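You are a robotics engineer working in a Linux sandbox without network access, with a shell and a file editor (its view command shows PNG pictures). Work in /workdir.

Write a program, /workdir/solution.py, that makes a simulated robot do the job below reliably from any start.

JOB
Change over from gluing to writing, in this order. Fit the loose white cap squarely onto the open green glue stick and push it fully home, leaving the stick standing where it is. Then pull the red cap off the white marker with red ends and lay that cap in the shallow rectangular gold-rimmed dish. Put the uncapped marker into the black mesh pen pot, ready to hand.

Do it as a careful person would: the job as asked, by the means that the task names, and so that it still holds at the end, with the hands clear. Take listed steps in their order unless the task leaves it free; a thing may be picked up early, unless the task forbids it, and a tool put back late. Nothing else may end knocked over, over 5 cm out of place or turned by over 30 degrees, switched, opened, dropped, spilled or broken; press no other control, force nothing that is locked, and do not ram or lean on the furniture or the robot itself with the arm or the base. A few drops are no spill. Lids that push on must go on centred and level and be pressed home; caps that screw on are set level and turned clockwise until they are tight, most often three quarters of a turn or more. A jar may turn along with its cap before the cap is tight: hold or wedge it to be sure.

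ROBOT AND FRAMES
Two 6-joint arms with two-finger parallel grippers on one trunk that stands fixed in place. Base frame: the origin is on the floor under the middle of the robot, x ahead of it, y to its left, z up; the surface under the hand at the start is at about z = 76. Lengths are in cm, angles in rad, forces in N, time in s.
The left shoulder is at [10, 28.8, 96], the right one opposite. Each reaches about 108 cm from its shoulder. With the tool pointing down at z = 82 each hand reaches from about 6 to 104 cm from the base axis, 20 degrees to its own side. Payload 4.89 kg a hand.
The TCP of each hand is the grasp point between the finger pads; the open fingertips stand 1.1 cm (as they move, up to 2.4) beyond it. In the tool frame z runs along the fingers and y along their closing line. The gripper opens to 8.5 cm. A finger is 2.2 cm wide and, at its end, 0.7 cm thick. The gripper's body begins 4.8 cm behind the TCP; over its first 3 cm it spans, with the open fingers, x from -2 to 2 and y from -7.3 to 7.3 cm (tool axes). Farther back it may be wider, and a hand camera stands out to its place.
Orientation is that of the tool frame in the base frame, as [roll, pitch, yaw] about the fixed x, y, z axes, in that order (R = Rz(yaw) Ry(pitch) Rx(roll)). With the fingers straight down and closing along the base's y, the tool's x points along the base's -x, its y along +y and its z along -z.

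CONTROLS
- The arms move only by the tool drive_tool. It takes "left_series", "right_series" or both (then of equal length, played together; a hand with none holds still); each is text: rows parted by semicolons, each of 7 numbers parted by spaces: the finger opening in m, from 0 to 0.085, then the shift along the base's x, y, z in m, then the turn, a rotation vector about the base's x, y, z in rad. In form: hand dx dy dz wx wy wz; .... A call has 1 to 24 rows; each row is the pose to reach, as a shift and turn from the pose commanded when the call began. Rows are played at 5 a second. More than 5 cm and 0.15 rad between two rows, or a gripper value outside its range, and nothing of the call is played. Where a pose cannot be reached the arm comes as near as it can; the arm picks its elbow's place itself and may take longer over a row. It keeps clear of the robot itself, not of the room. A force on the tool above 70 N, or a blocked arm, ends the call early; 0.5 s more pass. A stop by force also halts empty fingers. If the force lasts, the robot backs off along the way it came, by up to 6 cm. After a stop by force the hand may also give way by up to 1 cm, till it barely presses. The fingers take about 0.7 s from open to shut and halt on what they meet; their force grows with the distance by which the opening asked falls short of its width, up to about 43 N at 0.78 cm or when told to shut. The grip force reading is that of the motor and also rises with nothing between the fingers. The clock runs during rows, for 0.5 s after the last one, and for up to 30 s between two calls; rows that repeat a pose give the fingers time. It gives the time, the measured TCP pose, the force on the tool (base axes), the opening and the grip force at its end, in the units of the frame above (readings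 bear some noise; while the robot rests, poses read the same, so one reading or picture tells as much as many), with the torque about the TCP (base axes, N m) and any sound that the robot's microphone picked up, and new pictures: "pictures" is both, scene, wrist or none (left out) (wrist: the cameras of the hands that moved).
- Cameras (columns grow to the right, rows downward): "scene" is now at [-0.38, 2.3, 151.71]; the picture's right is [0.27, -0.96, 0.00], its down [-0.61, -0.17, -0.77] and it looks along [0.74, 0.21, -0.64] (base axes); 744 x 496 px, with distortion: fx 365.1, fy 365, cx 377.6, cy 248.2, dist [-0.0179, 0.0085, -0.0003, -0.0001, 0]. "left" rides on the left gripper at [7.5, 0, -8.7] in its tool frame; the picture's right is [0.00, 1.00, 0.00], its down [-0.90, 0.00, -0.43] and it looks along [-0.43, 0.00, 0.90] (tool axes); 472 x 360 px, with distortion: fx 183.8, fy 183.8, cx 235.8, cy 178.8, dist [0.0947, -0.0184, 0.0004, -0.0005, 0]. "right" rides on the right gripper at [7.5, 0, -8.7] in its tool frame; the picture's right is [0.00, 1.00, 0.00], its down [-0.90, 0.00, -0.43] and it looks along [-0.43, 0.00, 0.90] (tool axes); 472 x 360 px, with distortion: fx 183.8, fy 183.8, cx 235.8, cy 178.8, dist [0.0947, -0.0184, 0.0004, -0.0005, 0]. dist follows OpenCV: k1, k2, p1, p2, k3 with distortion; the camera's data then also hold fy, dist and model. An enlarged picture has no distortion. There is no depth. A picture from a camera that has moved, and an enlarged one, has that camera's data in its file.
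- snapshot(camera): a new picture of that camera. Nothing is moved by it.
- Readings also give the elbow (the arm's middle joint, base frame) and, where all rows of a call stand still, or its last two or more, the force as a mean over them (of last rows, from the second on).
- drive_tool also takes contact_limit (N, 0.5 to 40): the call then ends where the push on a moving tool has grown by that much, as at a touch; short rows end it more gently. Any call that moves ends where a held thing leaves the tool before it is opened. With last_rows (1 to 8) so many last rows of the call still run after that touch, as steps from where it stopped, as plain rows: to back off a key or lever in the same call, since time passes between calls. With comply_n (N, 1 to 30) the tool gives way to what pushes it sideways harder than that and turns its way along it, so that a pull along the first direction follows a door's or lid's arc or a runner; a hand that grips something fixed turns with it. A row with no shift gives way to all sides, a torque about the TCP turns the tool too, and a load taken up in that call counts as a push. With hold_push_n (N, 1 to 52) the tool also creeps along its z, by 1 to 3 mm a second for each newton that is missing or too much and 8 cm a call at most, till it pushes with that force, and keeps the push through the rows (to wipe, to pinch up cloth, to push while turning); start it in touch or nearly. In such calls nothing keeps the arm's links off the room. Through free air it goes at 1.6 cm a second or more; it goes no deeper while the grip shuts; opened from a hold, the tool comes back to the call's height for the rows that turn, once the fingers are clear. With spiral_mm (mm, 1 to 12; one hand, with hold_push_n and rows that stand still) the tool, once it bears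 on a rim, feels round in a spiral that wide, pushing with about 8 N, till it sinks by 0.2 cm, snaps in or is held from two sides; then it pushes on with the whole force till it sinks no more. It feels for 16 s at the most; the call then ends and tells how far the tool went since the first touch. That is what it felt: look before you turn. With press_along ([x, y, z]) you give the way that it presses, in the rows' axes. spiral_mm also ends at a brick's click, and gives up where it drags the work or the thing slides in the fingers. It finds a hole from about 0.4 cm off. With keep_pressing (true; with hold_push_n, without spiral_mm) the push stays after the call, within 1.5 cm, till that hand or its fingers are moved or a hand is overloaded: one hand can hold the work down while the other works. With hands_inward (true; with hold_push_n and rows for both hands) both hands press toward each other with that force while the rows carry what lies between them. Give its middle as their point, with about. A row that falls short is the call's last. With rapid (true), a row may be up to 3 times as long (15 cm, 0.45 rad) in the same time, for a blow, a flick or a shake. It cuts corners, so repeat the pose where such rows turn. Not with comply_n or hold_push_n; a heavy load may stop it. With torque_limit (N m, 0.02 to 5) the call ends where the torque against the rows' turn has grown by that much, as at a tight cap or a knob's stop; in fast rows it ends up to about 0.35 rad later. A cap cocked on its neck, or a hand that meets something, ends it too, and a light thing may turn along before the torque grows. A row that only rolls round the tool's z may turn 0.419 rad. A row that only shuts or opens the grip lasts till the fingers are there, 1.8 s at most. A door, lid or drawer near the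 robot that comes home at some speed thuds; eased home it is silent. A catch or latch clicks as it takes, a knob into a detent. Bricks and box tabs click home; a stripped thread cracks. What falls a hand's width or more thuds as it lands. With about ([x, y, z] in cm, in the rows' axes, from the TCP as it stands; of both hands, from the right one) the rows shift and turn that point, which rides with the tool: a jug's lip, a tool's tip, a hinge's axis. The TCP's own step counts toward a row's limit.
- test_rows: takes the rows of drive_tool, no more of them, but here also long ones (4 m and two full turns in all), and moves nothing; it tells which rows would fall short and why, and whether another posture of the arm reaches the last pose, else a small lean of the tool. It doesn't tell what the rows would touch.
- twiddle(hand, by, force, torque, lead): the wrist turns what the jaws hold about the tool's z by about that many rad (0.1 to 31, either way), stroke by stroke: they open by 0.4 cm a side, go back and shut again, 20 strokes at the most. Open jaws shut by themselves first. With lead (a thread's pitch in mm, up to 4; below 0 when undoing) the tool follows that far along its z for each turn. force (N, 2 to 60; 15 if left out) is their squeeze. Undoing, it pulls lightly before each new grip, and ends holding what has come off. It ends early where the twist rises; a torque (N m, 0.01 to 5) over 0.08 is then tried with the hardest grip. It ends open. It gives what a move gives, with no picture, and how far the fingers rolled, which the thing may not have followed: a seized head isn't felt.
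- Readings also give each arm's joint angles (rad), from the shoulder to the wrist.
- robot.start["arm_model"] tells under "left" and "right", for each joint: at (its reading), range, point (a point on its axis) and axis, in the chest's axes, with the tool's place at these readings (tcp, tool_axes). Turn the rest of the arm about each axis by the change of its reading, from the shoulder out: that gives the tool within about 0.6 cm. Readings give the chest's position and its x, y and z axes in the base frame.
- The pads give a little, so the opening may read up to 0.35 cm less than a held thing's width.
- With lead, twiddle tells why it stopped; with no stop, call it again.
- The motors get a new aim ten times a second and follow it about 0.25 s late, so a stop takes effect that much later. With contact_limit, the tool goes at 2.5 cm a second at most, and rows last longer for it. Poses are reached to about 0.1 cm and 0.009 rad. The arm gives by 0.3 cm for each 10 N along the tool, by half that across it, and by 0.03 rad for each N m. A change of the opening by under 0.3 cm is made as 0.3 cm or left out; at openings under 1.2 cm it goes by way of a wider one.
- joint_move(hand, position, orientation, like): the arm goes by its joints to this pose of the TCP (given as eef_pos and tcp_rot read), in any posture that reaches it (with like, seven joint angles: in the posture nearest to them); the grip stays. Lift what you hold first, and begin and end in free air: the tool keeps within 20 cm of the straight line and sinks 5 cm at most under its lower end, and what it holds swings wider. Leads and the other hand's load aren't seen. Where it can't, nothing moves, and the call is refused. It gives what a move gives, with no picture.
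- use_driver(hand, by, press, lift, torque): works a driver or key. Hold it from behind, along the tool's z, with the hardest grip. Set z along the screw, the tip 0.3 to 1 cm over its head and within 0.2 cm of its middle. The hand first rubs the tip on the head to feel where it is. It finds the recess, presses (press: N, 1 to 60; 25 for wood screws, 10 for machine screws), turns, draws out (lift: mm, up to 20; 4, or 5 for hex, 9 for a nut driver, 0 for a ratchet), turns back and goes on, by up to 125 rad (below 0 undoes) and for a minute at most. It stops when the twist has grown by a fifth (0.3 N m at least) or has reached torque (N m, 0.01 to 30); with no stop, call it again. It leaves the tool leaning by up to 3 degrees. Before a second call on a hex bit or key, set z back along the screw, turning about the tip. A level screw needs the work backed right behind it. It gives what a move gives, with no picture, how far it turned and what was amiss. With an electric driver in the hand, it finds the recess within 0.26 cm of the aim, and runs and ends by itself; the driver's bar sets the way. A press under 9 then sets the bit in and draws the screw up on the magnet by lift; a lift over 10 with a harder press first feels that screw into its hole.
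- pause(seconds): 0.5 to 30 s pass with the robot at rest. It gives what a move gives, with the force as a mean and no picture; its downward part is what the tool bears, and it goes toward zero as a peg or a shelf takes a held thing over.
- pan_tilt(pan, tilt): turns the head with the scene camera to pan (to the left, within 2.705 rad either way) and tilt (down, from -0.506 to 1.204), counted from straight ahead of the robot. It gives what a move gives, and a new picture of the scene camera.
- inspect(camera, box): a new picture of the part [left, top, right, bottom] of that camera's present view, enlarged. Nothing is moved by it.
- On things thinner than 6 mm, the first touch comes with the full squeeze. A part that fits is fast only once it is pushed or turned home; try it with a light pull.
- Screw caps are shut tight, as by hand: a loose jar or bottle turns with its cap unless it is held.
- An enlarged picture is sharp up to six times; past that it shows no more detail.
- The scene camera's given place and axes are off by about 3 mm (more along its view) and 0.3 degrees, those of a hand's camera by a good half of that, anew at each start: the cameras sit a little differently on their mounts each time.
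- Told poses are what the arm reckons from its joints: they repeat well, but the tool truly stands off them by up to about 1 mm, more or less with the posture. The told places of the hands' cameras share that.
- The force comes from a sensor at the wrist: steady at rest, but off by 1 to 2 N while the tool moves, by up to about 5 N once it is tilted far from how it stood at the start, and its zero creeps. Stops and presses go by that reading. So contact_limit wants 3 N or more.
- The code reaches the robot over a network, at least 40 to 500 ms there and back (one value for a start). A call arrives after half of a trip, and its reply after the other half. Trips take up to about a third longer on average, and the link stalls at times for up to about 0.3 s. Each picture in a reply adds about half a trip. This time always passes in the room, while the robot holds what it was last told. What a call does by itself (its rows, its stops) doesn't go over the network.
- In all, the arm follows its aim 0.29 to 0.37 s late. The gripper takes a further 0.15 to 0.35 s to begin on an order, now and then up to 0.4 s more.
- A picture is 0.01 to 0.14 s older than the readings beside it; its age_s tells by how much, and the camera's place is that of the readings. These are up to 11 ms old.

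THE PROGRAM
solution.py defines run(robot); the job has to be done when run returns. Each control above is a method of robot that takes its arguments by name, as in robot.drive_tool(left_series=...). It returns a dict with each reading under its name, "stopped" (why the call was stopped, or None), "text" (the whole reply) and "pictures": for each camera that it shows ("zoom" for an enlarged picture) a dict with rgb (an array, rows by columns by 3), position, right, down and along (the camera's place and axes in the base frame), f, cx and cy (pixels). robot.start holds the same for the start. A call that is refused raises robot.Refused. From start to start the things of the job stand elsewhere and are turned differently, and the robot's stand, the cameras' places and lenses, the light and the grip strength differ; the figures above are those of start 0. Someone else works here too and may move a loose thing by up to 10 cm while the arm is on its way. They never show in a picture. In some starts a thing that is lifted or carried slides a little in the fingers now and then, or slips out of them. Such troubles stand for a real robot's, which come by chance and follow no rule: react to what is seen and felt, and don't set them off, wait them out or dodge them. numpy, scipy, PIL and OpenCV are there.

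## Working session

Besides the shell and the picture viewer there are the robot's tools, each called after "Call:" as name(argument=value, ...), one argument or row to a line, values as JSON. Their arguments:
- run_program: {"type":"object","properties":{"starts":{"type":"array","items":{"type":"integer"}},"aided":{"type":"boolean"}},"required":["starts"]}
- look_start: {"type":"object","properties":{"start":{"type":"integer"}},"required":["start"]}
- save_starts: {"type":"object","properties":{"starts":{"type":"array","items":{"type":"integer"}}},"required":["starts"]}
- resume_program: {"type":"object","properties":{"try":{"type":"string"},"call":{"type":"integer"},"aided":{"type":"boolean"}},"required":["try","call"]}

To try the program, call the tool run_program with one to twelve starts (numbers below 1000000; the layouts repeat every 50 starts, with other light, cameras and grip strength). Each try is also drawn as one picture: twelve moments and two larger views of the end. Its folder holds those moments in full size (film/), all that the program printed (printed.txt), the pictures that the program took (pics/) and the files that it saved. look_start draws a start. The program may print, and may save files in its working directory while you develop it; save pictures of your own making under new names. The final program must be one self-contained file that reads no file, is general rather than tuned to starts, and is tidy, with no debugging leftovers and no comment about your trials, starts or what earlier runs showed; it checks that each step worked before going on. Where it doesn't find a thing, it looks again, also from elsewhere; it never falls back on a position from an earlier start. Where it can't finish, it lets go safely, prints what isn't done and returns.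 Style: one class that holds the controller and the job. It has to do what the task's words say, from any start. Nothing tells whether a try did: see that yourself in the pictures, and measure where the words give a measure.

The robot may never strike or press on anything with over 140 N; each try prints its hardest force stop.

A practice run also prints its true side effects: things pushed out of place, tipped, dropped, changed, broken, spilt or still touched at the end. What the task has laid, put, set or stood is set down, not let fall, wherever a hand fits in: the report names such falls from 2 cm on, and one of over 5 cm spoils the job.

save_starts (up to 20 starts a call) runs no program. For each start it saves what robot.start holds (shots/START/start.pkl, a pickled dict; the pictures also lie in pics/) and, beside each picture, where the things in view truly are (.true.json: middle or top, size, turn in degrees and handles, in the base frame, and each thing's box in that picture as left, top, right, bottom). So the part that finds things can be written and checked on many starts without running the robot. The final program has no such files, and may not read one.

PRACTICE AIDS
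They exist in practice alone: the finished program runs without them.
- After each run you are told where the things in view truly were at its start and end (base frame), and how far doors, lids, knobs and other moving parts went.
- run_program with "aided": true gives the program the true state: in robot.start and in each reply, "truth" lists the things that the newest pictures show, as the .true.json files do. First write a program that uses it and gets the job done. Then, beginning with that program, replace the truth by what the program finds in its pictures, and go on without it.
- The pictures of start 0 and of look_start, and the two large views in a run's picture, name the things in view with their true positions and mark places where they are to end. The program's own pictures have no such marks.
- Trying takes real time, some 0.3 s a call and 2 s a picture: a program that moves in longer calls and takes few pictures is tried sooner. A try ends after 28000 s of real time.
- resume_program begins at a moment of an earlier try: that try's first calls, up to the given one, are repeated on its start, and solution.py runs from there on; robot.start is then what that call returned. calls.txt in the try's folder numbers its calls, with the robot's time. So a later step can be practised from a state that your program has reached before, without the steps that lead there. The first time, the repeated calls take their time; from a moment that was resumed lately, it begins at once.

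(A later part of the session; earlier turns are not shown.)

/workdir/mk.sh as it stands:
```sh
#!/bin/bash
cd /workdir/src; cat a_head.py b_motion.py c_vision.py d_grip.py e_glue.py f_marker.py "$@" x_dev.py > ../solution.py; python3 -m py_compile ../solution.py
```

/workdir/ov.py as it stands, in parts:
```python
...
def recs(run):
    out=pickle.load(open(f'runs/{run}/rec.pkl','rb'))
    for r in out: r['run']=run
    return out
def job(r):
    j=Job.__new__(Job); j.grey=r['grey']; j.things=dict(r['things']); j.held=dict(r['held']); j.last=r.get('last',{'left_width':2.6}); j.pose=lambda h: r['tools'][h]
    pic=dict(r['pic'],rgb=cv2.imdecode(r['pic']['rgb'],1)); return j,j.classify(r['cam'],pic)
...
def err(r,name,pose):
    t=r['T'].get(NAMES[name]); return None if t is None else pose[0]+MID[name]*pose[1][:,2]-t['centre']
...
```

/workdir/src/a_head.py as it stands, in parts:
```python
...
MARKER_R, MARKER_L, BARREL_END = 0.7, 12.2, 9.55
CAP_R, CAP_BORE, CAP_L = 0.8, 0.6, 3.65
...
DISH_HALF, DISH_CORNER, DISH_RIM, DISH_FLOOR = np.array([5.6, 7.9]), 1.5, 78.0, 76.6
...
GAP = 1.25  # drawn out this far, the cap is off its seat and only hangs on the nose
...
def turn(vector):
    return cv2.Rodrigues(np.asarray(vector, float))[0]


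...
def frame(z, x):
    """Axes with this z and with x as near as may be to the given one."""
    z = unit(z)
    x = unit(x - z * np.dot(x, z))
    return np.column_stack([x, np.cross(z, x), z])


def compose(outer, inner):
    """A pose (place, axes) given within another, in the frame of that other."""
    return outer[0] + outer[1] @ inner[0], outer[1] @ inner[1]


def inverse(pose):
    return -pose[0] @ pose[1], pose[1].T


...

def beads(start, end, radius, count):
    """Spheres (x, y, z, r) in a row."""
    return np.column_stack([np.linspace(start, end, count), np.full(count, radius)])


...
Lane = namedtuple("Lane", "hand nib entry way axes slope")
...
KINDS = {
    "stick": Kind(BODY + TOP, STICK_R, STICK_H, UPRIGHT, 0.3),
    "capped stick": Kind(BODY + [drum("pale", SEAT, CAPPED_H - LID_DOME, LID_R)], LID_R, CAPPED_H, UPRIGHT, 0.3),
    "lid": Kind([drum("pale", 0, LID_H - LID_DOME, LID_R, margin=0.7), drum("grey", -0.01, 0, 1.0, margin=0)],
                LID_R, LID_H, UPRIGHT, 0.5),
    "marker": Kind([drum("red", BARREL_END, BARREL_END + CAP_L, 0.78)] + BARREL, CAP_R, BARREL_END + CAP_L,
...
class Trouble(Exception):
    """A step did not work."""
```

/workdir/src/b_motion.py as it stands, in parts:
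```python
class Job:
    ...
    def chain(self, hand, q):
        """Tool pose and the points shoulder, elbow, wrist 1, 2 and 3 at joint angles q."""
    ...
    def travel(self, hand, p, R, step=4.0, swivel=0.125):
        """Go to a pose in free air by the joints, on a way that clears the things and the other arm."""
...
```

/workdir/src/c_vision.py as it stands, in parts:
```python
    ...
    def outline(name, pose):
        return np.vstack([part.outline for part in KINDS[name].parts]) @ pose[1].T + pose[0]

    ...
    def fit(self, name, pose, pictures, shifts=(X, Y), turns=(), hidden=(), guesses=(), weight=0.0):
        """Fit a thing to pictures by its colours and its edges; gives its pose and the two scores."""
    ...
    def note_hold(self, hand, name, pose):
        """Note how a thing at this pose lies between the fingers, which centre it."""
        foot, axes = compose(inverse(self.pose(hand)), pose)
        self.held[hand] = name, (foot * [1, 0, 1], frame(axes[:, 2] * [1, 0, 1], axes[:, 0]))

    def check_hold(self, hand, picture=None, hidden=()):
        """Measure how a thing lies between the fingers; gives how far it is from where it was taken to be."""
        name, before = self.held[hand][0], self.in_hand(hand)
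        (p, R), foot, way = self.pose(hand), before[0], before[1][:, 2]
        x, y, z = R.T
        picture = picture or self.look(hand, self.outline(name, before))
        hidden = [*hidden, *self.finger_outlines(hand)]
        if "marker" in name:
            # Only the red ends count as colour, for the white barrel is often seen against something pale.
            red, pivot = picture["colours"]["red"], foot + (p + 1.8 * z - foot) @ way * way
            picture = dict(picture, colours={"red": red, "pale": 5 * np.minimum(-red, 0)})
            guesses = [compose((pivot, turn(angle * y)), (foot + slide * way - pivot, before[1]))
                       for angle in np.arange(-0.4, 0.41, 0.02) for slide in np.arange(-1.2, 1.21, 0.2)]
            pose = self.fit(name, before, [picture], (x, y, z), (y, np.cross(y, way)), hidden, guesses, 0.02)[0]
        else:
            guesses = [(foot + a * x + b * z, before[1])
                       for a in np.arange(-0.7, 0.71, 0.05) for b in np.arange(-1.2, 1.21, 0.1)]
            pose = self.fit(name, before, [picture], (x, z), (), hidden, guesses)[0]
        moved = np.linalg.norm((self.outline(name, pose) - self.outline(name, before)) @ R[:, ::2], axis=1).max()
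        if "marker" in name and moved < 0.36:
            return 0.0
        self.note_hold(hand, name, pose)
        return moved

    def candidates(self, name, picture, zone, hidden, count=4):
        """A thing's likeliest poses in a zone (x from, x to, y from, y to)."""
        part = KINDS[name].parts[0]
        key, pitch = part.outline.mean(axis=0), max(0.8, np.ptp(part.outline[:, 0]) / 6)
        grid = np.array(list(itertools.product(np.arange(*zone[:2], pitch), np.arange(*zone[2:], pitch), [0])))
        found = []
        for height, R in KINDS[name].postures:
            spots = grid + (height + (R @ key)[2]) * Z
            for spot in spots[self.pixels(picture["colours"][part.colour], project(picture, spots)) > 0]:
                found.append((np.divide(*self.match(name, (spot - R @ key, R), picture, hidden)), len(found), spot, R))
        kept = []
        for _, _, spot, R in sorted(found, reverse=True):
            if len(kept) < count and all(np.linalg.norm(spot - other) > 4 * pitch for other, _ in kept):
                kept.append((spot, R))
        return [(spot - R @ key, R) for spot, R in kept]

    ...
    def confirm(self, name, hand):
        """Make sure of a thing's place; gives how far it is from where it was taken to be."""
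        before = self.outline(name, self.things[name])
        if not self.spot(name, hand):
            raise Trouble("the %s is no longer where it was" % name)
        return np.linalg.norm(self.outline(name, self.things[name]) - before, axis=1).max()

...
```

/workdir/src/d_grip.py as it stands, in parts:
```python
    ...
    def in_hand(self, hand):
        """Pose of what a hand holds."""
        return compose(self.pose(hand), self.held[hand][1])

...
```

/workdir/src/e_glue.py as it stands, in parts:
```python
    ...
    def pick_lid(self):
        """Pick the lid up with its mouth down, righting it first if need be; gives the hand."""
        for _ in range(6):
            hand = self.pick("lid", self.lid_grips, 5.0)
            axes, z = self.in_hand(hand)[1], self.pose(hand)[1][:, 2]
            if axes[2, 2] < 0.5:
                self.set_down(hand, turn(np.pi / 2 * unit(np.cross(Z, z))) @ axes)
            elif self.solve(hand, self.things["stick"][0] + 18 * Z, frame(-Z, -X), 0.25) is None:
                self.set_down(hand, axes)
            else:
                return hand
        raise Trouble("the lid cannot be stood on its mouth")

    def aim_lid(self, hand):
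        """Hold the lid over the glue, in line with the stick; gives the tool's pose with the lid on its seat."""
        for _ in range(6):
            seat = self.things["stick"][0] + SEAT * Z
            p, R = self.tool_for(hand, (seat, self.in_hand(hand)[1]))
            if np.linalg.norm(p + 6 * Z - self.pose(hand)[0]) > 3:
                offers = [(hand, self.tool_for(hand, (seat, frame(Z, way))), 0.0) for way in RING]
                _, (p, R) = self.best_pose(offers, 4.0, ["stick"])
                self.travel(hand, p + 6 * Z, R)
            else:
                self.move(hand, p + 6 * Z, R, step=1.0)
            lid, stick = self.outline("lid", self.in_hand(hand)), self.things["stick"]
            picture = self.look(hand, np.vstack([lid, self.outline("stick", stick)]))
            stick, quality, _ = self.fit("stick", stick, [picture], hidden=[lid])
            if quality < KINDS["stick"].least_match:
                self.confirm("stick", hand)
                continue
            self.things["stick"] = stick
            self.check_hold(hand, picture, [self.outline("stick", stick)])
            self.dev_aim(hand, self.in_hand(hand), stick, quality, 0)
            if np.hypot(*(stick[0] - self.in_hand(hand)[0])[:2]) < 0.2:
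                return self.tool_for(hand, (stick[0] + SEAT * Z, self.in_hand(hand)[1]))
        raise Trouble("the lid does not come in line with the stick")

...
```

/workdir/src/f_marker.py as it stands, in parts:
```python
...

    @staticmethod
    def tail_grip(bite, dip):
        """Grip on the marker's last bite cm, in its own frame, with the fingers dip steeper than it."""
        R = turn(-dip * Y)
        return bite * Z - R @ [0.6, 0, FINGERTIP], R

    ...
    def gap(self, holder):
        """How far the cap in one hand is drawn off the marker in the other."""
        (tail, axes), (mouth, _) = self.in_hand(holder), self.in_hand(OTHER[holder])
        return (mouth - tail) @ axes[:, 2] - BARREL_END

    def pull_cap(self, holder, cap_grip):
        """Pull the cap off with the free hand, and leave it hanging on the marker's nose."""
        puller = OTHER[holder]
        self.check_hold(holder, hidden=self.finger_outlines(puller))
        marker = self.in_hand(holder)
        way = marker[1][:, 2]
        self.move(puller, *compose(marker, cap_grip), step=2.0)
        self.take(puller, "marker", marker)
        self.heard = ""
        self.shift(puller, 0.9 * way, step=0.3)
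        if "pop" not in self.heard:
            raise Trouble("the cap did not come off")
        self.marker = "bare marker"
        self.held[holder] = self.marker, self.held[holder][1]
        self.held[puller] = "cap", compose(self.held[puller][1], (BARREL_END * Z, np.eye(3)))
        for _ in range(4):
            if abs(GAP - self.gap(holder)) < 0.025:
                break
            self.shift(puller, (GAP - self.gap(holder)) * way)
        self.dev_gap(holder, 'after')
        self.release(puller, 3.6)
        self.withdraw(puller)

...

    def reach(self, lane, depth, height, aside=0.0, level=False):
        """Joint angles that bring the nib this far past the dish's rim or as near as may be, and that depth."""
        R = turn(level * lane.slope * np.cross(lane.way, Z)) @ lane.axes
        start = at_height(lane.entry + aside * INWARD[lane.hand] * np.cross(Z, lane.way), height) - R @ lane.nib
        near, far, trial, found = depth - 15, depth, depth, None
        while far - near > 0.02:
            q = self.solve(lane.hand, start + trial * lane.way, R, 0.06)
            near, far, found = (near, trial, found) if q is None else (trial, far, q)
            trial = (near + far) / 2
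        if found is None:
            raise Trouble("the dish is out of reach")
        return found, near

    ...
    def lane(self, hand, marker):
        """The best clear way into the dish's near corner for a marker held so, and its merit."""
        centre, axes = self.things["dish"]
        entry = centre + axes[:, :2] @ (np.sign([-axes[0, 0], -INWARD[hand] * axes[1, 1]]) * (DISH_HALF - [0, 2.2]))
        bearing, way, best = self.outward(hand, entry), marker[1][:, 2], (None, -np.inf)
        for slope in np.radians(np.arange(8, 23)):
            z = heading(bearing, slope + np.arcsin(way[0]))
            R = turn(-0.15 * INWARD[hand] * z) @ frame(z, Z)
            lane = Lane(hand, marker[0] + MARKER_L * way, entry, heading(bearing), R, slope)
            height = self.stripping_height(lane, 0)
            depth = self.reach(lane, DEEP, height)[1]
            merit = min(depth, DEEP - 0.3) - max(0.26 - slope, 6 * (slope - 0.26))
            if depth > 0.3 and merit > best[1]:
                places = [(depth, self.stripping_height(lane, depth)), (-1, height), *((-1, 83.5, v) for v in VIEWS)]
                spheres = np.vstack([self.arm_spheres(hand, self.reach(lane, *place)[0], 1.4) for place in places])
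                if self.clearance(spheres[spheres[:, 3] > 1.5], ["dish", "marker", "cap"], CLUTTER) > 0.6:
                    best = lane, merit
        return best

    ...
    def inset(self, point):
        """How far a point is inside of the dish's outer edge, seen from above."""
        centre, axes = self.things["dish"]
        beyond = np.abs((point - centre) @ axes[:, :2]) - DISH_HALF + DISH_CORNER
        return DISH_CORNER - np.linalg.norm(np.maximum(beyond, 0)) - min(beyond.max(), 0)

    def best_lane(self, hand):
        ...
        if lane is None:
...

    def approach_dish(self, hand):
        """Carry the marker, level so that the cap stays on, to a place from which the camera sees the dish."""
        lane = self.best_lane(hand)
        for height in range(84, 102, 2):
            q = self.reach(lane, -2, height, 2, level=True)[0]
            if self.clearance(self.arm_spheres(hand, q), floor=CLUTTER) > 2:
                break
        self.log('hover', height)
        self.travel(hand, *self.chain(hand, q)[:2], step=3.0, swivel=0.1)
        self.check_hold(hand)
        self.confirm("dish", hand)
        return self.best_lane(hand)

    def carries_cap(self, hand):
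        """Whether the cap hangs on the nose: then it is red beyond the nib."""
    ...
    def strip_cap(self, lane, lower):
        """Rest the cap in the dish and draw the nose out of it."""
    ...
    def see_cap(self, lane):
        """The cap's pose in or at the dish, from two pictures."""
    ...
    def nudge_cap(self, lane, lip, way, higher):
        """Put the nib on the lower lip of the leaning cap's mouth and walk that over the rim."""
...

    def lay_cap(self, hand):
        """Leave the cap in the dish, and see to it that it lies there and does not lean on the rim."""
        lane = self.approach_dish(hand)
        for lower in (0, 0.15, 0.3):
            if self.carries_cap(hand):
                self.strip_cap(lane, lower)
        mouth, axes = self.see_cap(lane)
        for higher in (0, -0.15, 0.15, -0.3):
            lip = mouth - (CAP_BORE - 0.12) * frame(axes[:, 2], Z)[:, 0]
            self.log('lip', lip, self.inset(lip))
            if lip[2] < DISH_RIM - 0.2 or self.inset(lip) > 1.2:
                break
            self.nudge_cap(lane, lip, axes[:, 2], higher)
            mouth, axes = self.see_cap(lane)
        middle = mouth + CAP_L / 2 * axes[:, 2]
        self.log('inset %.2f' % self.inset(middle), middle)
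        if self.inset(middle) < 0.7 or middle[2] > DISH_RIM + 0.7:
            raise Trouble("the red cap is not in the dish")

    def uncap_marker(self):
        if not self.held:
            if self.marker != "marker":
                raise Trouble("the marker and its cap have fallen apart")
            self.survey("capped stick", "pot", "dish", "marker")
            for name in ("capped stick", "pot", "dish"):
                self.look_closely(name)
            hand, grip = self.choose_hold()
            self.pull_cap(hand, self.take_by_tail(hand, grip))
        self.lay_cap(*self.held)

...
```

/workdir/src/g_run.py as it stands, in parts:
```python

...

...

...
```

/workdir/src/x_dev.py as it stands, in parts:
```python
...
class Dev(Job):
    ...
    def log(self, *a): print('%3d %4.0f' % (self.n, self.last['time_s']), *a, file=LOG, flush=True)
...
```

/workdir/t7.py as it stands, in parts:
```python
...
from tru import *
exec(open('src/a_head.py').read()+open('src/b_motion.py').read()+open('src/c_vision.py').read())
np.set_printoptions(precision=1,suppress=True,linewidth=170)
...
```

```bash
cd /workdir && python3 - <<'E'
s=open('src/c_vision.py').read()
a=s.index('            guesses = [compose((pivot'); b=s.index('        moved = np.linalg.norm((self.outline(name, pose)')
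s=s[:a]+'''            across = np.cross(y, way)
            guesses = [compose((pivot + a * across, turn(angle * y)), (foot + b * way - pivot, before[1]))
                       for a, b, angle in itertools.product(steps(0.45, 4), steps(0.3, 6), steps(0.03, 11))]
            pose = self.fit(name, before, [picture], (x, y, z), (y, across), hidden, guesses, 0.02)[0]
        else:
            guesses = [(foot + a * x + b * z, before[1]) for a, b in itertools.product(steps(0.1, 16), steps(0.15, 16))]
            pose = self.fit(name, before, [picture], (x, z), (), hidden, guesses, 0.003)[0]
'''+s[b:]
open('src/c_vision.py','w').write(s)
s=open('src/a_head.py').read()
s=s.replace('''def beads(''','''def steps(size, count):
    """Zero and so many steps to either side of it."""
    return size * np.arange(-count, count + 1)


def beads(''')
open('src/a_head.py','w').write(s)
s=open('src/g_run.py').read().replace('steps','todo')
open('src/g_run.py','w').write(s)
E
cat > t29.py <<'E'
from ov import *
import glob,os,time
R=[]
for f in sorted(glob.glob('runs/%s*/rec.pkl'%sys.argv[1])):
    R+=[r for r in recs(f.split('/')[1]) if r.get('tag')=='hold' and 'marker' in r.get('name')]
rng=np.random.default_rng(1)
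for r in R:
    hand=r['hand']; name=r['name']; out=[]
    for k in range(3):
        j,pic=job(r); p,Rt=j.pose(hand); x,y,z=Rt.T; b=r['before']
        if k:
            d=rng.uniform(-1.3,1.3,2); piv=p+1.8*z; b=compose((piv+d[0]*x+d[1]*z,turn(rng.uniform(-.2,.2)*y)),(b[0]-piv,b[1]))
        j.held[hand]=name,compose(inverse((p,Rt)),b); t=time.time()
        m=j.check_hold(hand,pic,r['hidden']); e=err(r,name,j.in_hand(hand)); T=r['T'].get('red marker')
        tilt=np.degrees(np.arccos(j.in_hand(hand)[1][2,2]))
        out.append('m%.2f %s %+.0f |'%(m,None if e is None else (e@Rt)[::2],tilt-T['tilt']))
    print(r['run'][2:],r['n'],*out,'%.1fs'%(time.time()-t))
E
python3 t29.py 037
```

```text
7_start0 56 m0.00 [-0.02 -0.  ] +1 | m1.91 [-0.06  0.16] +1 | m1.48 [ 0.01 -0.35] -4 | 2.1s
7_start0 59 m0.00 [0.11 0.05] -0 | m0.94 [0.11 0.09] -1 | m1.38 [0.09 0.13] -0 | 2.0s
7_start0 64 m1.17 [ 0.41 -0.68] +3 | m1.68 [0.   0.29] -0 | m1.03 [0.07 0.14] +0 | 2.1s
7_start0 66 m0.37 [ 0.16 -0.07] +1 | m1.47 [-0.04  0.4 ] -1 | m1.76 [ 0.18 -0.09] +1 | 2.4s
7_start0 80 m0.00 [0.09 0.08] +0 | m1.32 [0.09 0.3 ] -0 | m2.41 [0.07 0.36] -1 | 2.8s
7_start0 95 m0.00 [0.02 0.11] -0 | m1.29 [-0.04  0.02] -1 | m2.49 [-0.04  0.02] -1 | 3.0s
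7_start1 66 m0.00 [-0.04 -0.01] -0 | m1.17 [-0.09  0.07] -0 | m1.66 [-0.08  0.07] -0 | 2.0s
7_start1 101 m0.00 [-0.03  0.05] +1 | m1.50 [-0.13  0.05] +0 | m0.62 [-0.07 -0.26] -3 | 2.0s
7_start1 103 m0.00 [-0.16 -0.02] +0 | m1.51 [-0.23  0.  ] -0 | m0.96 [-0.24 -0.44] -5 | 2.1s
7_start1 108 m0.00 [-0.02 -0.06] +0 | m2.10 [ 0.04 -0.2 ] +1 | m1.28 [-0.05  0.1 ] +0 | 2.3s
7_start1 110 m0.00 [-0.01 -0.07] +0 | m1.75 [-0.03  0.03] +0 | m1.26 [-0.05  0.07] +0 | 2.2s
7_start1 125 m0.00 [-0.03 -0.05] +0 | m0.84 [-0.1   0.22] -0 | m1.74 [-0.09  0.19] +0 | 3.1s
7_start1 146 m0.51 [ 0.19 -0.42] -1 | m1.95 [0.04 0.08] +0 | m1.35 [-0.    0.18] +1 | 2.3s
7_start3 55 m0.00 [-0.09 -0.  ] +1 | m1.62 [-0.22  0.19] +1 | m1.37 [-0.22  0.2 ] +1 | 2.0s
7_start3 57 m0.00 [-0.08 -0.05] +1 | m2.27 [-0.12  0.04] +1 | m1.26 [-0.12  0.04] +1 | 1.8s
7_start3 62 m0.68 [-0.03  0.43] -1 | m1.05 [ 0.15 -0.04] +1 | m2.13 [-0.07  0.52] -1 | 2.1s
7_start3 64 m0.42 [0.05 0.22] -0 | m1.79 [0.07 0.19] -0 | m0.61 [0.11 0.09] +0 | 2.4s
7_start3 79 m0.62 [0.01 0.41] -1 | m2.17 [0.04 0.32] -0 | m1.82 [0.02 0.37] -0 | 2.3s
7_start3 93 m1.05 [ 0.06 -0.05] -1 | m1.30 [ 0.11 -0.15] -1 | m1.55 [ 0.07 -0.08] -1 | 2.1s
7_start3 96 m0.00 [ 0.02 -0.05] -1 | m0.87 [ 0.15 -0.24] -1 | m0.70 [ 0.09 -0.1 ] -1 | 2.6s
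```

```bash
cd /workdir && cat > t30.py <<'E'
from ov import *
import glob,os,time
R=[]
for pat in sys.argv[1:]:
  for f in sorted(glob.glob('runs/%s*/rec.pkl'%pat)):
    R+=[r for r in recs(f.split('/')[1]) if r.get('tag')=='hold' and 'marker' in r.get('name') and 'hidden' in r]
for r in R:
    hand=r['hand']; name=r['name']
    j,pic=job(r); p,Rt=j.pose(hand); x,y,z=Rt.T; b=r['before']
    j.held[hand]=name,compose(inverse((p,Rt)),b); F=[]
    j.fit=lambda *a: F.append(Job.fit(j,*a)) or F[-1]
    m=j.check_hold(hand,pic,r['hidden']); pose=F[0][0]; T=r['T'].get('red marker')
    pts=lambda q: q[0]+np.outer([0,6,KINDS[name].length],q[1][:,2])
    d=pts(pose)-pts(b); ray=pts(b)-pic['position']; ray/=np.linalg.norm(ray,axis=1,keepdims=True)
    print(r['run'][1:],r['n'],'m%.2f'%m,'across',(d*np.cross(ray,y)).sum(1),'along',(d*ray).sum(1),'before err',T and (err(r,name,b)@Rt)[::2])
E
python3 t30.py 029 030 032 037
```

```text
29_start12 29 m0.00 across [-0.02  0.04  0.17] along [0.25 0.25 0.19] before err [ 0.1  -0.02]
29_start19 30 m0.00 across [-0.08 -0.02  0.1 ] along [0.2  0.21 0.17] before err [ 0.15 -0.02]
29_start19 33 m0.00 across [-0.08 -0.02  0.07] along [0.16 0.15 0.1 ] before err [ 0.15 -0.02]
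29_start19 38 m0.00 across [-0.05 -0.06 -0.05] along [-0.04 -0.01  0.  ] before err [0.05 0.16]
29_start19 40 m0.00 across [-0.05 -0.04 -0.01] along [-0.02  0.    0.02] before err [0.05 0.16]
29_start19 55 m0.43 across [-0.09 -0.03 -0.04] along [0.41 0.37 0.32] before err [0.11 0.13]
29_start2 30 m0.00 across [-0.07 -0.03  0.06] along [0.14 0.15 0.15] before err [-0.15  0.02]
29_start2 33 m0.00 across [-0.15 -0.11 -0.1 ] along [-0.01 -0.02 -0.04] before err [-0.08  0.01]
29_start2 38 m0.00 across [-0.06 -0.06 -0.03] along [-0.14 -0.09 -0.05] before err [-0.04 -0.07]
29_start2 40 m0.00 across [-0.07 -0.06 -0.02] along [-0.11 -0.05 -0.01] before err [-0.04 -0.07]
29_start2 52 m0.00 across [-0.07 -0.01  0.1 ] along [-0.12 -0.02  0.05] before err [-0.04 -0.04]
29_start33 29 m0.00 across [-0.07  0.01  0.04] along [ 0.1   0.05 -0.06] before err [-0.06 -0.02]
29_start33 31 m0.00 across [-0.05 -0.02  0.  ] along [0.04 0.03 0.  ] before err [-0.    0.03]
29_start33 36 m0.48 across [-0.26 -0.23 -0.28] along [0.38 0.36 0.32] before err [-0.04  0.02]
29_start33 38 m0.41 across [-0.26 -0.24 -0.29] along [0.29 0.28 0.26] before err [-0.03  0.03]
29_start33 50 m0.41 across [-0.22 -0.19 -0.08] along [-0.35 -0.16 -0.04] before err [ 0.06 -0.04]
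30_start19 30 m0.00 across [-0.1  -0.01  0.11] along [0.23 0.22 0.16] before err [0.13 0.02]
30_start19 33 m0.00 across [-0.11 -0.02  0.08] along [0.18 0.16 0.08] before err [0.14 0.03]
30_start19 38 m0.00 across [-0.04 -0.04 -0.04] along [-0.04 -0.02 -0.  ] before err [0.1  0.12]
30_start19 40 m0.00 across [-0.05 -0.02  0.01] along [0.03 0.06 0.07] before err [0.1  0.12]
30_start19 54 m0.00 across [-0.03 -0.    0.07] along [-0.19 -0.11 -0.06] before err [-0.    0.14]
30_start33 29 m0.00 across [-0.09 -0.01 -0.  ] along [ 0.07  0.01 -0.12] before err [-0.09  0.  ]
30_start33 31 m0.00 across [-0.12 -0.08 -0.04] along [0.04 0.04 0.03] before err [-0.1  -0.05]
30_start33 36 m0.47 across [-0.26 -0.22 -0.25] along [0.38 0.36 0.33] before err [ 0.01 -0.1 ]
30_start33 38 m0.45 across [-0.26 -0.22 -0.27] along [0.35 0.34 0.31] before err [ 0.   -0.09]
30_start33 49 m0.00 across [-0.2  -0.13  0.02] along [-0.17  0.01  0.12] before err [ 0.09 -0.09]
32_start19 30 m0.00 across [-0.09 -0.02  0.13] along [0.24 0.26 0.22] before err [ 0.14 -0.05]
32_start19 33 m0.00 across [-0.09 -0.01  0.1 ] along [0.2  0.19 0.11] before err [ 0.17 -0.02]
32_start19 38 m0.00 across [-0.02 -0.01  0.02] along [-0.01  0.01  0.02] before err [0.08 0.15]
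32_start19 40 m0.00 across [-0.    0.01  0.03] along [-0.01  0.    0.01] before err [0.08 0.16]
32_start19 53 m0.37 across [-0.01 -0.01 -0.09] along [0.36 0.26 0.19] before err [0.14 0.19]
32_start2 30 m0.00 across [-0.1  -0.05  0.02] along [0.11 0.11 0.1 ] before err [-0.19 -0.  ]
32_start33 29 m0.00 across [-0.08 -0.01  0.03] along [ 0.09  0.07 -0.  ] before err [-0.09  0.05]
32_start33 31 m0.00 across [-0.08 -0.04 -0.03] along [ 0.02 -0.01 -0.05] before err [0.01 0.04]
32_start33 36 m0.50 across [-0.28 -0.23 -0.27] along [0.4  0.38 0.35] before err [-0.06 -0.03]
32_start33 38 m0.38 across [-0.26 -0.23 -0.26] along [0.26 0.27 0.26] before err [-0.06 -0.03]
37_start0 56 m0.00 across [-0.08 -0.07  0.03] along [0.11 0.16 0.21] before err [-0.02 -0.  ]
37_start0 59 m0.00 across [-0.07 -0.02  0.  ] along [ 0.05  0.03 -0.02] before err [0.11 0.05]
37_start0 64 m1.17 across [ 0.05 -0.1   0.04] along [-1.15 -0.91 -0.69] before err [-0.01  0.13]
37_start0 66 m0.37 across [-0.05 -0.08 -0.01] along [-0.36 -0.25 -0.17] before err [0.   0.14]
37_start0 80 m0.00 across [-0.07 -0.11 -0.08] along [-0.32 -0.23 -0.17] before err [0.09 0.08]
37_start0 95 m0.00 across [0.09 0.08 0.08] along [-0.05 -0.07 -0.08] before err [0.02 0.11]
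37_start1 66 m0.00 across [-0.04 -0.01  0.04] along [0.08 0.07 0.05] before err [-0.04 -0.01]
37_start1 101 m0.00 across [0.01 0.08 0.1 ] along [ 0.11  0.06 -0.06] before err [-0.03  0.05]
37_start1 103 m0.00 across [-0.02  0.05  0.07] along [ 0.1   0.05 -0.06] before err [-0.16 -0.02]
37_start1 108 m0.00 across [-0.02 -0.03  0.  ] along [-0.17 -0.12 -0.09] before err [-0.02 -0.06]
37_start1 110 m0.00 across [-0.04 -0.01  0.04] along [0.01 0.04 0.06] before err [-0.01 -0.07]
37_start1 125 m0.00 across [-0.07 -0.01  0.  ] along [0.25 0.25 0.23] before err [-0.03 -0.05]
37_start1 146 m0.51 across [-0.06  0.1   0.39] along [-0.49 -0.24 -0.09] before err [ 0.22 -0.16]
37_start3 55 m0.00 across [-0.06 -0.01  0.12] along [0.21 0.23 0.22] before err [-0.09 -0.  ]
37_start3 57 m0.00 across [-0.07 -0.02  0.04] along [0.1  0.09 0.06] before err [-0.08 -0.05]
37_start3 62 m0.68 across [-0.25 -0.17 -0.24] along [0.61 0.54 0.46] before err [-0.   -0.14]
37_start3 64 m0.42 across [-0.21 -0.17 -0.23] along [0.35 0.32 0.28] before err [ 0.   -0.14]
37_start3 79 m0.62 across [-0.26 -0.17 -0.21] along [0.55 0.51 0.45] before err [ 0.02 -0.12]
37_start3 93 m1.05 across [0.05 0.43 1.03] along [-0.45 -0.04  0.19] before err [0.46 0.13]
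37_start3 96 m0.00 across [-0.02 -0.05 -0.04] along [-0.18 -0.15 -0.12] before err [ 0.02 -0.05]
```

```bash
cd /workdir && python3 - <<'E'
s=open('src/c_vision.py').read()
a=s.index('        moved = np.linalg.norm((self.outline(name, pose)'); b=s.index('    def candidates')
s=s[:a]+'''        # One picture tells little of depth, so only a change across the line of sight shows a slide.
        old, new = self.outline(name, before), self.outline(name, pose)
        rays = old - picture["position"]
        moved = np.abs(np.cross(new - old, rays) @ y / np.linalg.norm(rays, axis=1)).max()
        if "marker" in name and moved < 0.33:
            return 0.0
        self.note_hold(hand, name, pose)
        return moved

'''+s[b:]
open('src/c_vision.py','w').write(s)

s=open('src/e_glue.py').read()
s=s.replace('''            self.check_hold(hand, picture, [self.outline("stick", stick)])
''','''            if self.check_hold(hand, picture, [self.outline("stick", stick)]) > 0.55:
                raise Trouble("the lid has slid in the fingers")
''')
open('src/e_glue.py','w').write(s)

s=open('src/f_marker.py').read()
a=s.index('    def lay_cap'); b=s.index('    def uncap_marker')
s=s[:a]+'''    def lay_cap(self, hand):
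        """Leave the cap in the dish, and see to it that it lies there and does not lean on the rim."""
        self.approach_dish(hand)
        for lower in (0, 0.15, 0.3):
            lane = self.aim_at_dish(hand)
            if not self.carries_cap(hand):
                break
            self.strip_cap(lane, lower)
        for higher in (0, -0.15, 0.15, -0.3, None):
            mouth, axes = self.see_cap(lane)
            lip = mouth - (CAP_BORE - 0.12) * frame(axes[:, 2], Z)[:, 0]
            self.log('lip', lip, self.inset(lip))
            if lip[2] < DISH_RIM - 0.2 or higher is None:
                break
            self.nudge_cap(lane, lip, axes[:, 2], higher)
            lane = self.aim_at_dish(hand)
        middle = mouth + CAP_L / 2 * axes[:, 2]
        self.log('inset %.2f' % self.inset(middle), middle)
        if self.inset(middle) < 0.7 or middle[2] > DISH_RIM + 0.7:
            raise Trouble("the red cap is not in the dish")

'''+s[b:]
s=s.replace('''        self.travel(hand, *self.chain(hand, q)[:2], step=3.0, swivel=0.1)
        self.check_hold(hand)
''','''        self.travel(hand, *self.chain(hand, q)[:2], step=3.0, swivel=0.1)

    def aim_at_dish(self, hand):
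        self.check_hold(hand)
''')
open('src/f_marker.py','w').write(s)
E
sed -n '/def best_lane/,/def uncap_marker/p' src/f_marker.py
```

```text
    def best_lane(self, hand):
        lane, _ = self.lane(hand, self.held[hand][1])
        if lane is None:
            raise Trouble("the dish is out of reach")
        self.lane_now = lane
        return lane

    def approach_dish(self, hand):
        """Carry the marker, level so that the cap stays on, to a place from which the camera sees the dish."""
        lane = self.best_lane(hand)
        for height in range(84, 102, 2):
            q = self.reach(lane, -2, height, 2, level=True)[0]
            if self.clearance(self.arm_spheres(hand, q), floor=CLUTTER) > 2:
                break
        self.log('hover', height)
        self.travel(hand, *self.chain(hand, q)[:2], step=3.0, swivel=0.1)

    def aim_at_dish(self, hand):
        self.check_hold(hand)
        self.confirm("dish", hand)
        return self.best_lane(hand)

    def carries_cap(self, hand):
        """Whether the cap hangs on the nose: then it is red beyond the nib."""
        beyond = compose(self.in_hand(hand), ([-0.3, 0, MARKER_L + 1.0], np.eye(3)))[0]
        picture = self.look(hand, beyond + 3 * RING)
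        self.keep('nose', items=[('bare marker', self.in_hand(hand))])
        red = self.pixels(picture["colours"]["red"], project(picture, beyond + 0.3 * RING)).mean()
        self.log('nose %.2f' % red)
        return red > 0

    def strip_cap(self, lane, lower):
        """Rest the cap in the dish and draw the nose out of it."""
        depth = self.reach(lane, DEEP, self.stripping_height(lane, 0))[1]
        self.log('lane', np.degrees(lane.slope), depth, lane.entry, lane.nib)
        self.glide(lane, (-1, 84), (depth, 84), (depth, 80.5), step=1.0)
        self.dev_state(lane, 'over')
        self.glide(lane, *[(at, self.stripping_height(lane, at) - lower) for at in (depth, -1)], (-1.5, 81))
        self.dev_state(lane, 'stripped')
        self.glide(lane, (-1, 83.5, VIEWS[0]), step=1.5)

    def see_cap(self, lane):
        """The cap's pose in or at the dish, from two pictures."""
        spot = lane.entry + 2.5 * lane.way
        for height, span in ((83.5, 6), (87, 11)):
            pictures = []
            for aside in VIEWS:
                self.glide(lane, (-1, height, aside), step=1.5)
                pictures.append(self.look(lane.hand, spot + span * RING))
                marker = self.outline("marker", self.in_hand(lane.hand))
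                self.paint(pictures[-1]["colours"]["red"], project(pictures[-1], marker), 0)
            zone, eye = np.add.outer(spot[:2], [-span - 1, span + 1]).ravel(), pictures[0]["position"]
            fits = [self.fit("cap", compose((p + rise * unit(eye - p), R), end), pictures, (X, Y, Z), (Z, R[:, 1]))
                    for p, R in self.candidates("cap", pictures[0], zone, (), 2) for rise in (0.8, 1.8)
                    for end in (ORIGIN, (CAP_L * Z, frame(-Z, X)))]
            self.log('fits', *['q %.2f s %.0f' % fit[1:] for fit in fits]); self.keep_pair(pictures, lane)
            fits = [fit for fit in fits if fit[1] > KINDS["cap"].least_match]
            if fits:
                best = max(fits, key=lambda fit: fit[2]); self.keep('cap', items=[('cap', best[0])])
                self.log('cap q %.2f s %.0f' % best[1:], best[0][1][:, 2], self.err('cap', best[0]))
                return max(fits, key=lambda fit: fit[2])[0]
        raise Trouble("the red cap is not to be seen at the dish")

    def nudge_cap(self, lane, lip, way, higher):
        """Put the nib on the lower lip of the leaning cap's mouth and walk that over the rim."""
        ahead, across, low = heading(azimuth(way)), INWARD[lane.hand] * np.cross(Z, lane.way), DISH_RIM + 0.3
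        drop = max(0.0, lip[2] - low)
        end = at_height(lip + (1.8 * drop + 1.3) * ahead, low)
        points = np.array([lip - 0.9 * way, lip, at_height(lip + 1.8 * drop * ahead, low), end]) - lane.entry
        places = [(point @ lane.way, DISH_RIM + point[2] + higher, point @ across) for point in points]
        depth, _, aside = places[-1]
        depth = self.reach(lane, *places[-1])[1]
        self.glide(lane, (places[0][0], 82, places[0][2]), places[0], step=1.0)
        self.dev_state(lane, 'before')
        self.glide(lane, *places[1:], step=0.25)
        self.dev_state(lane, 'pushed')
        self.glide(lane, (depth, low + 0.35, aside), (places[0][0] - 0.3, low + 0.9, places[0][2]), (-1.5, 82))
        self.dev_state(lane, 'after')

    def lay_cap(self, hand):
        """Leave the cap in the dish, and see to it that it lies there and does not lean on the rim."""
        self.approach_dish(hand)
        for lower in (0, 0.15, 0.3):
            lane = self.aim_at_dish(hand)
            if not self.carries_cap(hand):
                break
            self.strip_cap(lane, lower)
        for higher in (0, -0.15, 0.15, -0.3, None):
            mouth, axes = self.see_cap(lane)
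            lip = mouth - (CAP_BORE - 0.12) * frame(axes[:, 2], Z)[:, 0]
            self.log('lip', lip, self.inset(lip))
            if lip[2] < DISH_RIM - 0.2 or higher is None:
                break
            self.nudge_cap(lane, lip, axes[:, 2], higher)
            lane = self.aim_at_dish(hand)
        middle = mouth + CAP_L / 2 * axes[:, 2]
        self.log('inset %.2f' % self.inset(middle), middle)
        if self.inset(middle) < 0.7 or middle[2] > DISH_RIM + 0.7:
            raise Trouble("the red cap is not in the dish")

    def uncap_marker(self):
```

```bash
cd /workdir && python3 - <<'E'
s=open('src/f_marker.py').read()
a=s.index('    def lay_cap'); b=s.index('    def uncap_marker')
s=s[:a]+'''    def lay_cap(self, hand):
        """Leave the cap in the dish, and see to it that it lies there and does not lean on the rim."""
        lane = self.approach_dish(hand)
        for lower in (0, 0.15, 0.3):
            self.check_hold(hand)
            if not self.carries_cap(hand):
                break
            self.confirm("dish", hand)
            lane = self.best_lane(hand)
            self.strip_cap(lane, lower)
        for higher in (0, -0.15, 0.15, -0.3, None):
            mouth, axes = self.see_cap(lane)
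            self.confirm("dish", hand)
            lip = mouth - (CAP_BORE - 0.12) * frame(axes[:, 2], Z)[:, 0]
            self.log('lip', lip, self.inset(lip))
            if lip[2] < DISH_RIM - 0.2 or self.inset(lip) > 1.3 or higher is None:
                break
            self.check_hold(hand)
            self.nudge_cap(lane._replace(nib=self.nib(self.held[hand][1])), lip, axes[:, 2], higher)
        middle = mouth + CAP_L / 2 * axes[:, 2]
        self.log('inset %.2f' % self.inset(middle), middle)
        if self.inset(middle) < 0.7 or middle[2] > DISH_RIM + 0.7:
            raise Trouble("the red cap is not in the dish")

'''+s[b:]
s=s.replace('''
    def aim_at_dish(self, hand):
        self.check_hold(hand)
        self.confirm("dish", hand)
        return self.best_lane(hand)
''','''        return lane
''')
s=s.replace('''lane = Lane(hand, marker[0] + MARKER_L * way, entry''','''lane = Lane(hand, self.nib(marker), entry''')
s=s.replace('''    def reach(self, lane,''','''    @staticmethod
    def nib(marker):
        return marker[0] + MARKER_L * marker[1][:, 2]

    def reach(self, lane,''')
s=s.replace('''        depth, _, aside = places[-1]
        depth = self.reach(lane, *places[-1])[1]
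''','''        depth, aside = self.reach(lane, *places[-1])[1], places[-1][2]
''')
s=s.replace('''        for _ in range(4):
            if abs(GAP - self.gap(holder)) < 0.025:''','''        for _ in range(6):
            if abs(GAP - self.gap(holder)) < 0.04:''')
open('src/f_marker.py','w').write(s)
E
./mk.sh g_run.py; cat > sm.sh <<'E'
#!/bin/bash
# compact summary of dev runs
for r in runs/$1*; do echo "== $r"; python3 - $r <<'P'
import sys,re
out=[]
for l in open(sys.argv[1]+'/log.txt'):
    l=l.rstrip(); n=l[:3].strip(); t=l[9:]
    if t.startswith('hold ') and ' moved ' in t:
        m=float(t.split('moved ')[1].split()[0]); q=float(t.split(' q ')[1].split()[0]); e=re.search(r'err \[(.*?)\]',t); e=max(abs(float(x)) for x in e.group(1).split()) if e else 0
        if m>0.3 or e>0.3 or q<0.4: out.append('%s %s'%(n,re.sub(r' +',' ',t)[:110]))
    elif t.startswith('measure'):
        e=re.search(r'\]  ?(REJECT )?\[(.*?)\]',t); e=max(abs(float(x)) for x in e.group(2).split()) if e else 0
        if 'REJECT' in t or e>(1.2 if 'scene' in t else 0.4): out.append('%s %s'%(n,re.sub(r' +',' ',t)[:110]))
    elif t.startswith(('TROUBLE','slope','top','touch','stripped','pushed nib','inset','cpu','pot floor')): out.append('%s %s'%(n,re.sub(r' +',' ',t.split(' [')[0] if t.startswith(('touch','inset','pot')) else t)[:90]))
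    elif t.startswith('lane'): out.append('lane %.0f/%.1f'%tuple(map(float,t.split()[1:3])))
    elif t.startswith('gap'): out.append('gap '+t.split()[5])
    elif t.startswith('hold ('): out.append(t.split('),')[1].strip(' )'))
    elif t.startswith('cap q'): out.append(t[:10])
    elif t.startswith('in pot'): out.append(t)
    elif 'stopped' in t and 'as much as was asked' not in t: out.append('%s %s'%(n,t.strip()[:100]))
    elif 'Error' in l or 'File' in l: out.append(l)
print('; '.join(out))
P
done
E
chmod +x sm.sh; ./sm.sh 037
```

```text
== runs/037_start0
23 touch 0.06; 'left', 1.8, 0.35; gap 1.14; lane 15/3.5; 85 stripped nib (-1.1 1.7 80.96) cap (3.6 3.4 77.40) 90 -107.0 mk 105; cap q 0.84; 92 inset 3.34; 99 pot floor -0.38; in pot 0.0267; 110 cpu 18
== runs/037_start1
19 hold left lid moved 0.46 q -0.06 s 3 [ 0.25 -0. 2.52] ang 180.0 err [-0.07 0.25 -2.17] tilt 0; 21 hold left lid moved 0.06 q -0.10 s 2 [0.21 0. 2.57] ang 180.0 err [-0.06 0.21 -2.27] tilt 0; 23 touch -0.31; 36 top 0.00; 45 measure dish scene q 0.78 s inf z [0. 0. 1.] [-0.69 1.24 0. ] tilt 0; 'left', 0.6, 0.35; 68 stopped in row 17 (right hand): the held thing left the tool; the commanded pose is now th heard: th; 68 TROUBLE the marker slipped out of the fingers; 80 measure dish scene q 0.78 s inf z [0. 0. 1.] [-0.69 1.24 0. ] tilt 0; 'left', 0.6, 0.35; gap 1.21; lane 11/2.2; 129 stripped nib (-1.5 1.6 81.12) cap (2.0 2.7 78.10) 115 -145.0 mk 101; cap q 0.79; 138 pushed nib (0.5 2.2 78.27) cap (2.5 2.4 78.10) 115 -151.0 mk 103; cap q 0.80; 143 inset 2.72; 146 hold left bare marker moved 0.46 q 0.71 s 188 [0.49 0. 1.81] ang 17.9 err [-0.01 0.06 -0.04] tilt 151; 150 pot floor -0.21; in pot 0.0267; 161 cpu 24
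== runs/037_start3
23 touch 0.08; 'right', 1.8, 0.35; gap 1.28; 79 hold right bare marker moved 0.41 q 0.67 s 152 [-0.02 0. 1.03] ang 21.2 err [ 0.23 0.14 -0.02] tilt 89; lane 15/3.5; 84 stripped nib (-1.1 1.5 81.07) cap (2.6 2.6 77.40) 90 -68.0 mk 107; cap q 0.54; 91 inset 2.59; 93 hold right bare marker moved 1.05 q 0.71 s 169 [0.22 0. 0.65] ang 14.8 err [0.07 0.02 0.01] tilt 166; 100 pot floor -0.25; in pot 0.0244; 110 cpu 21
```

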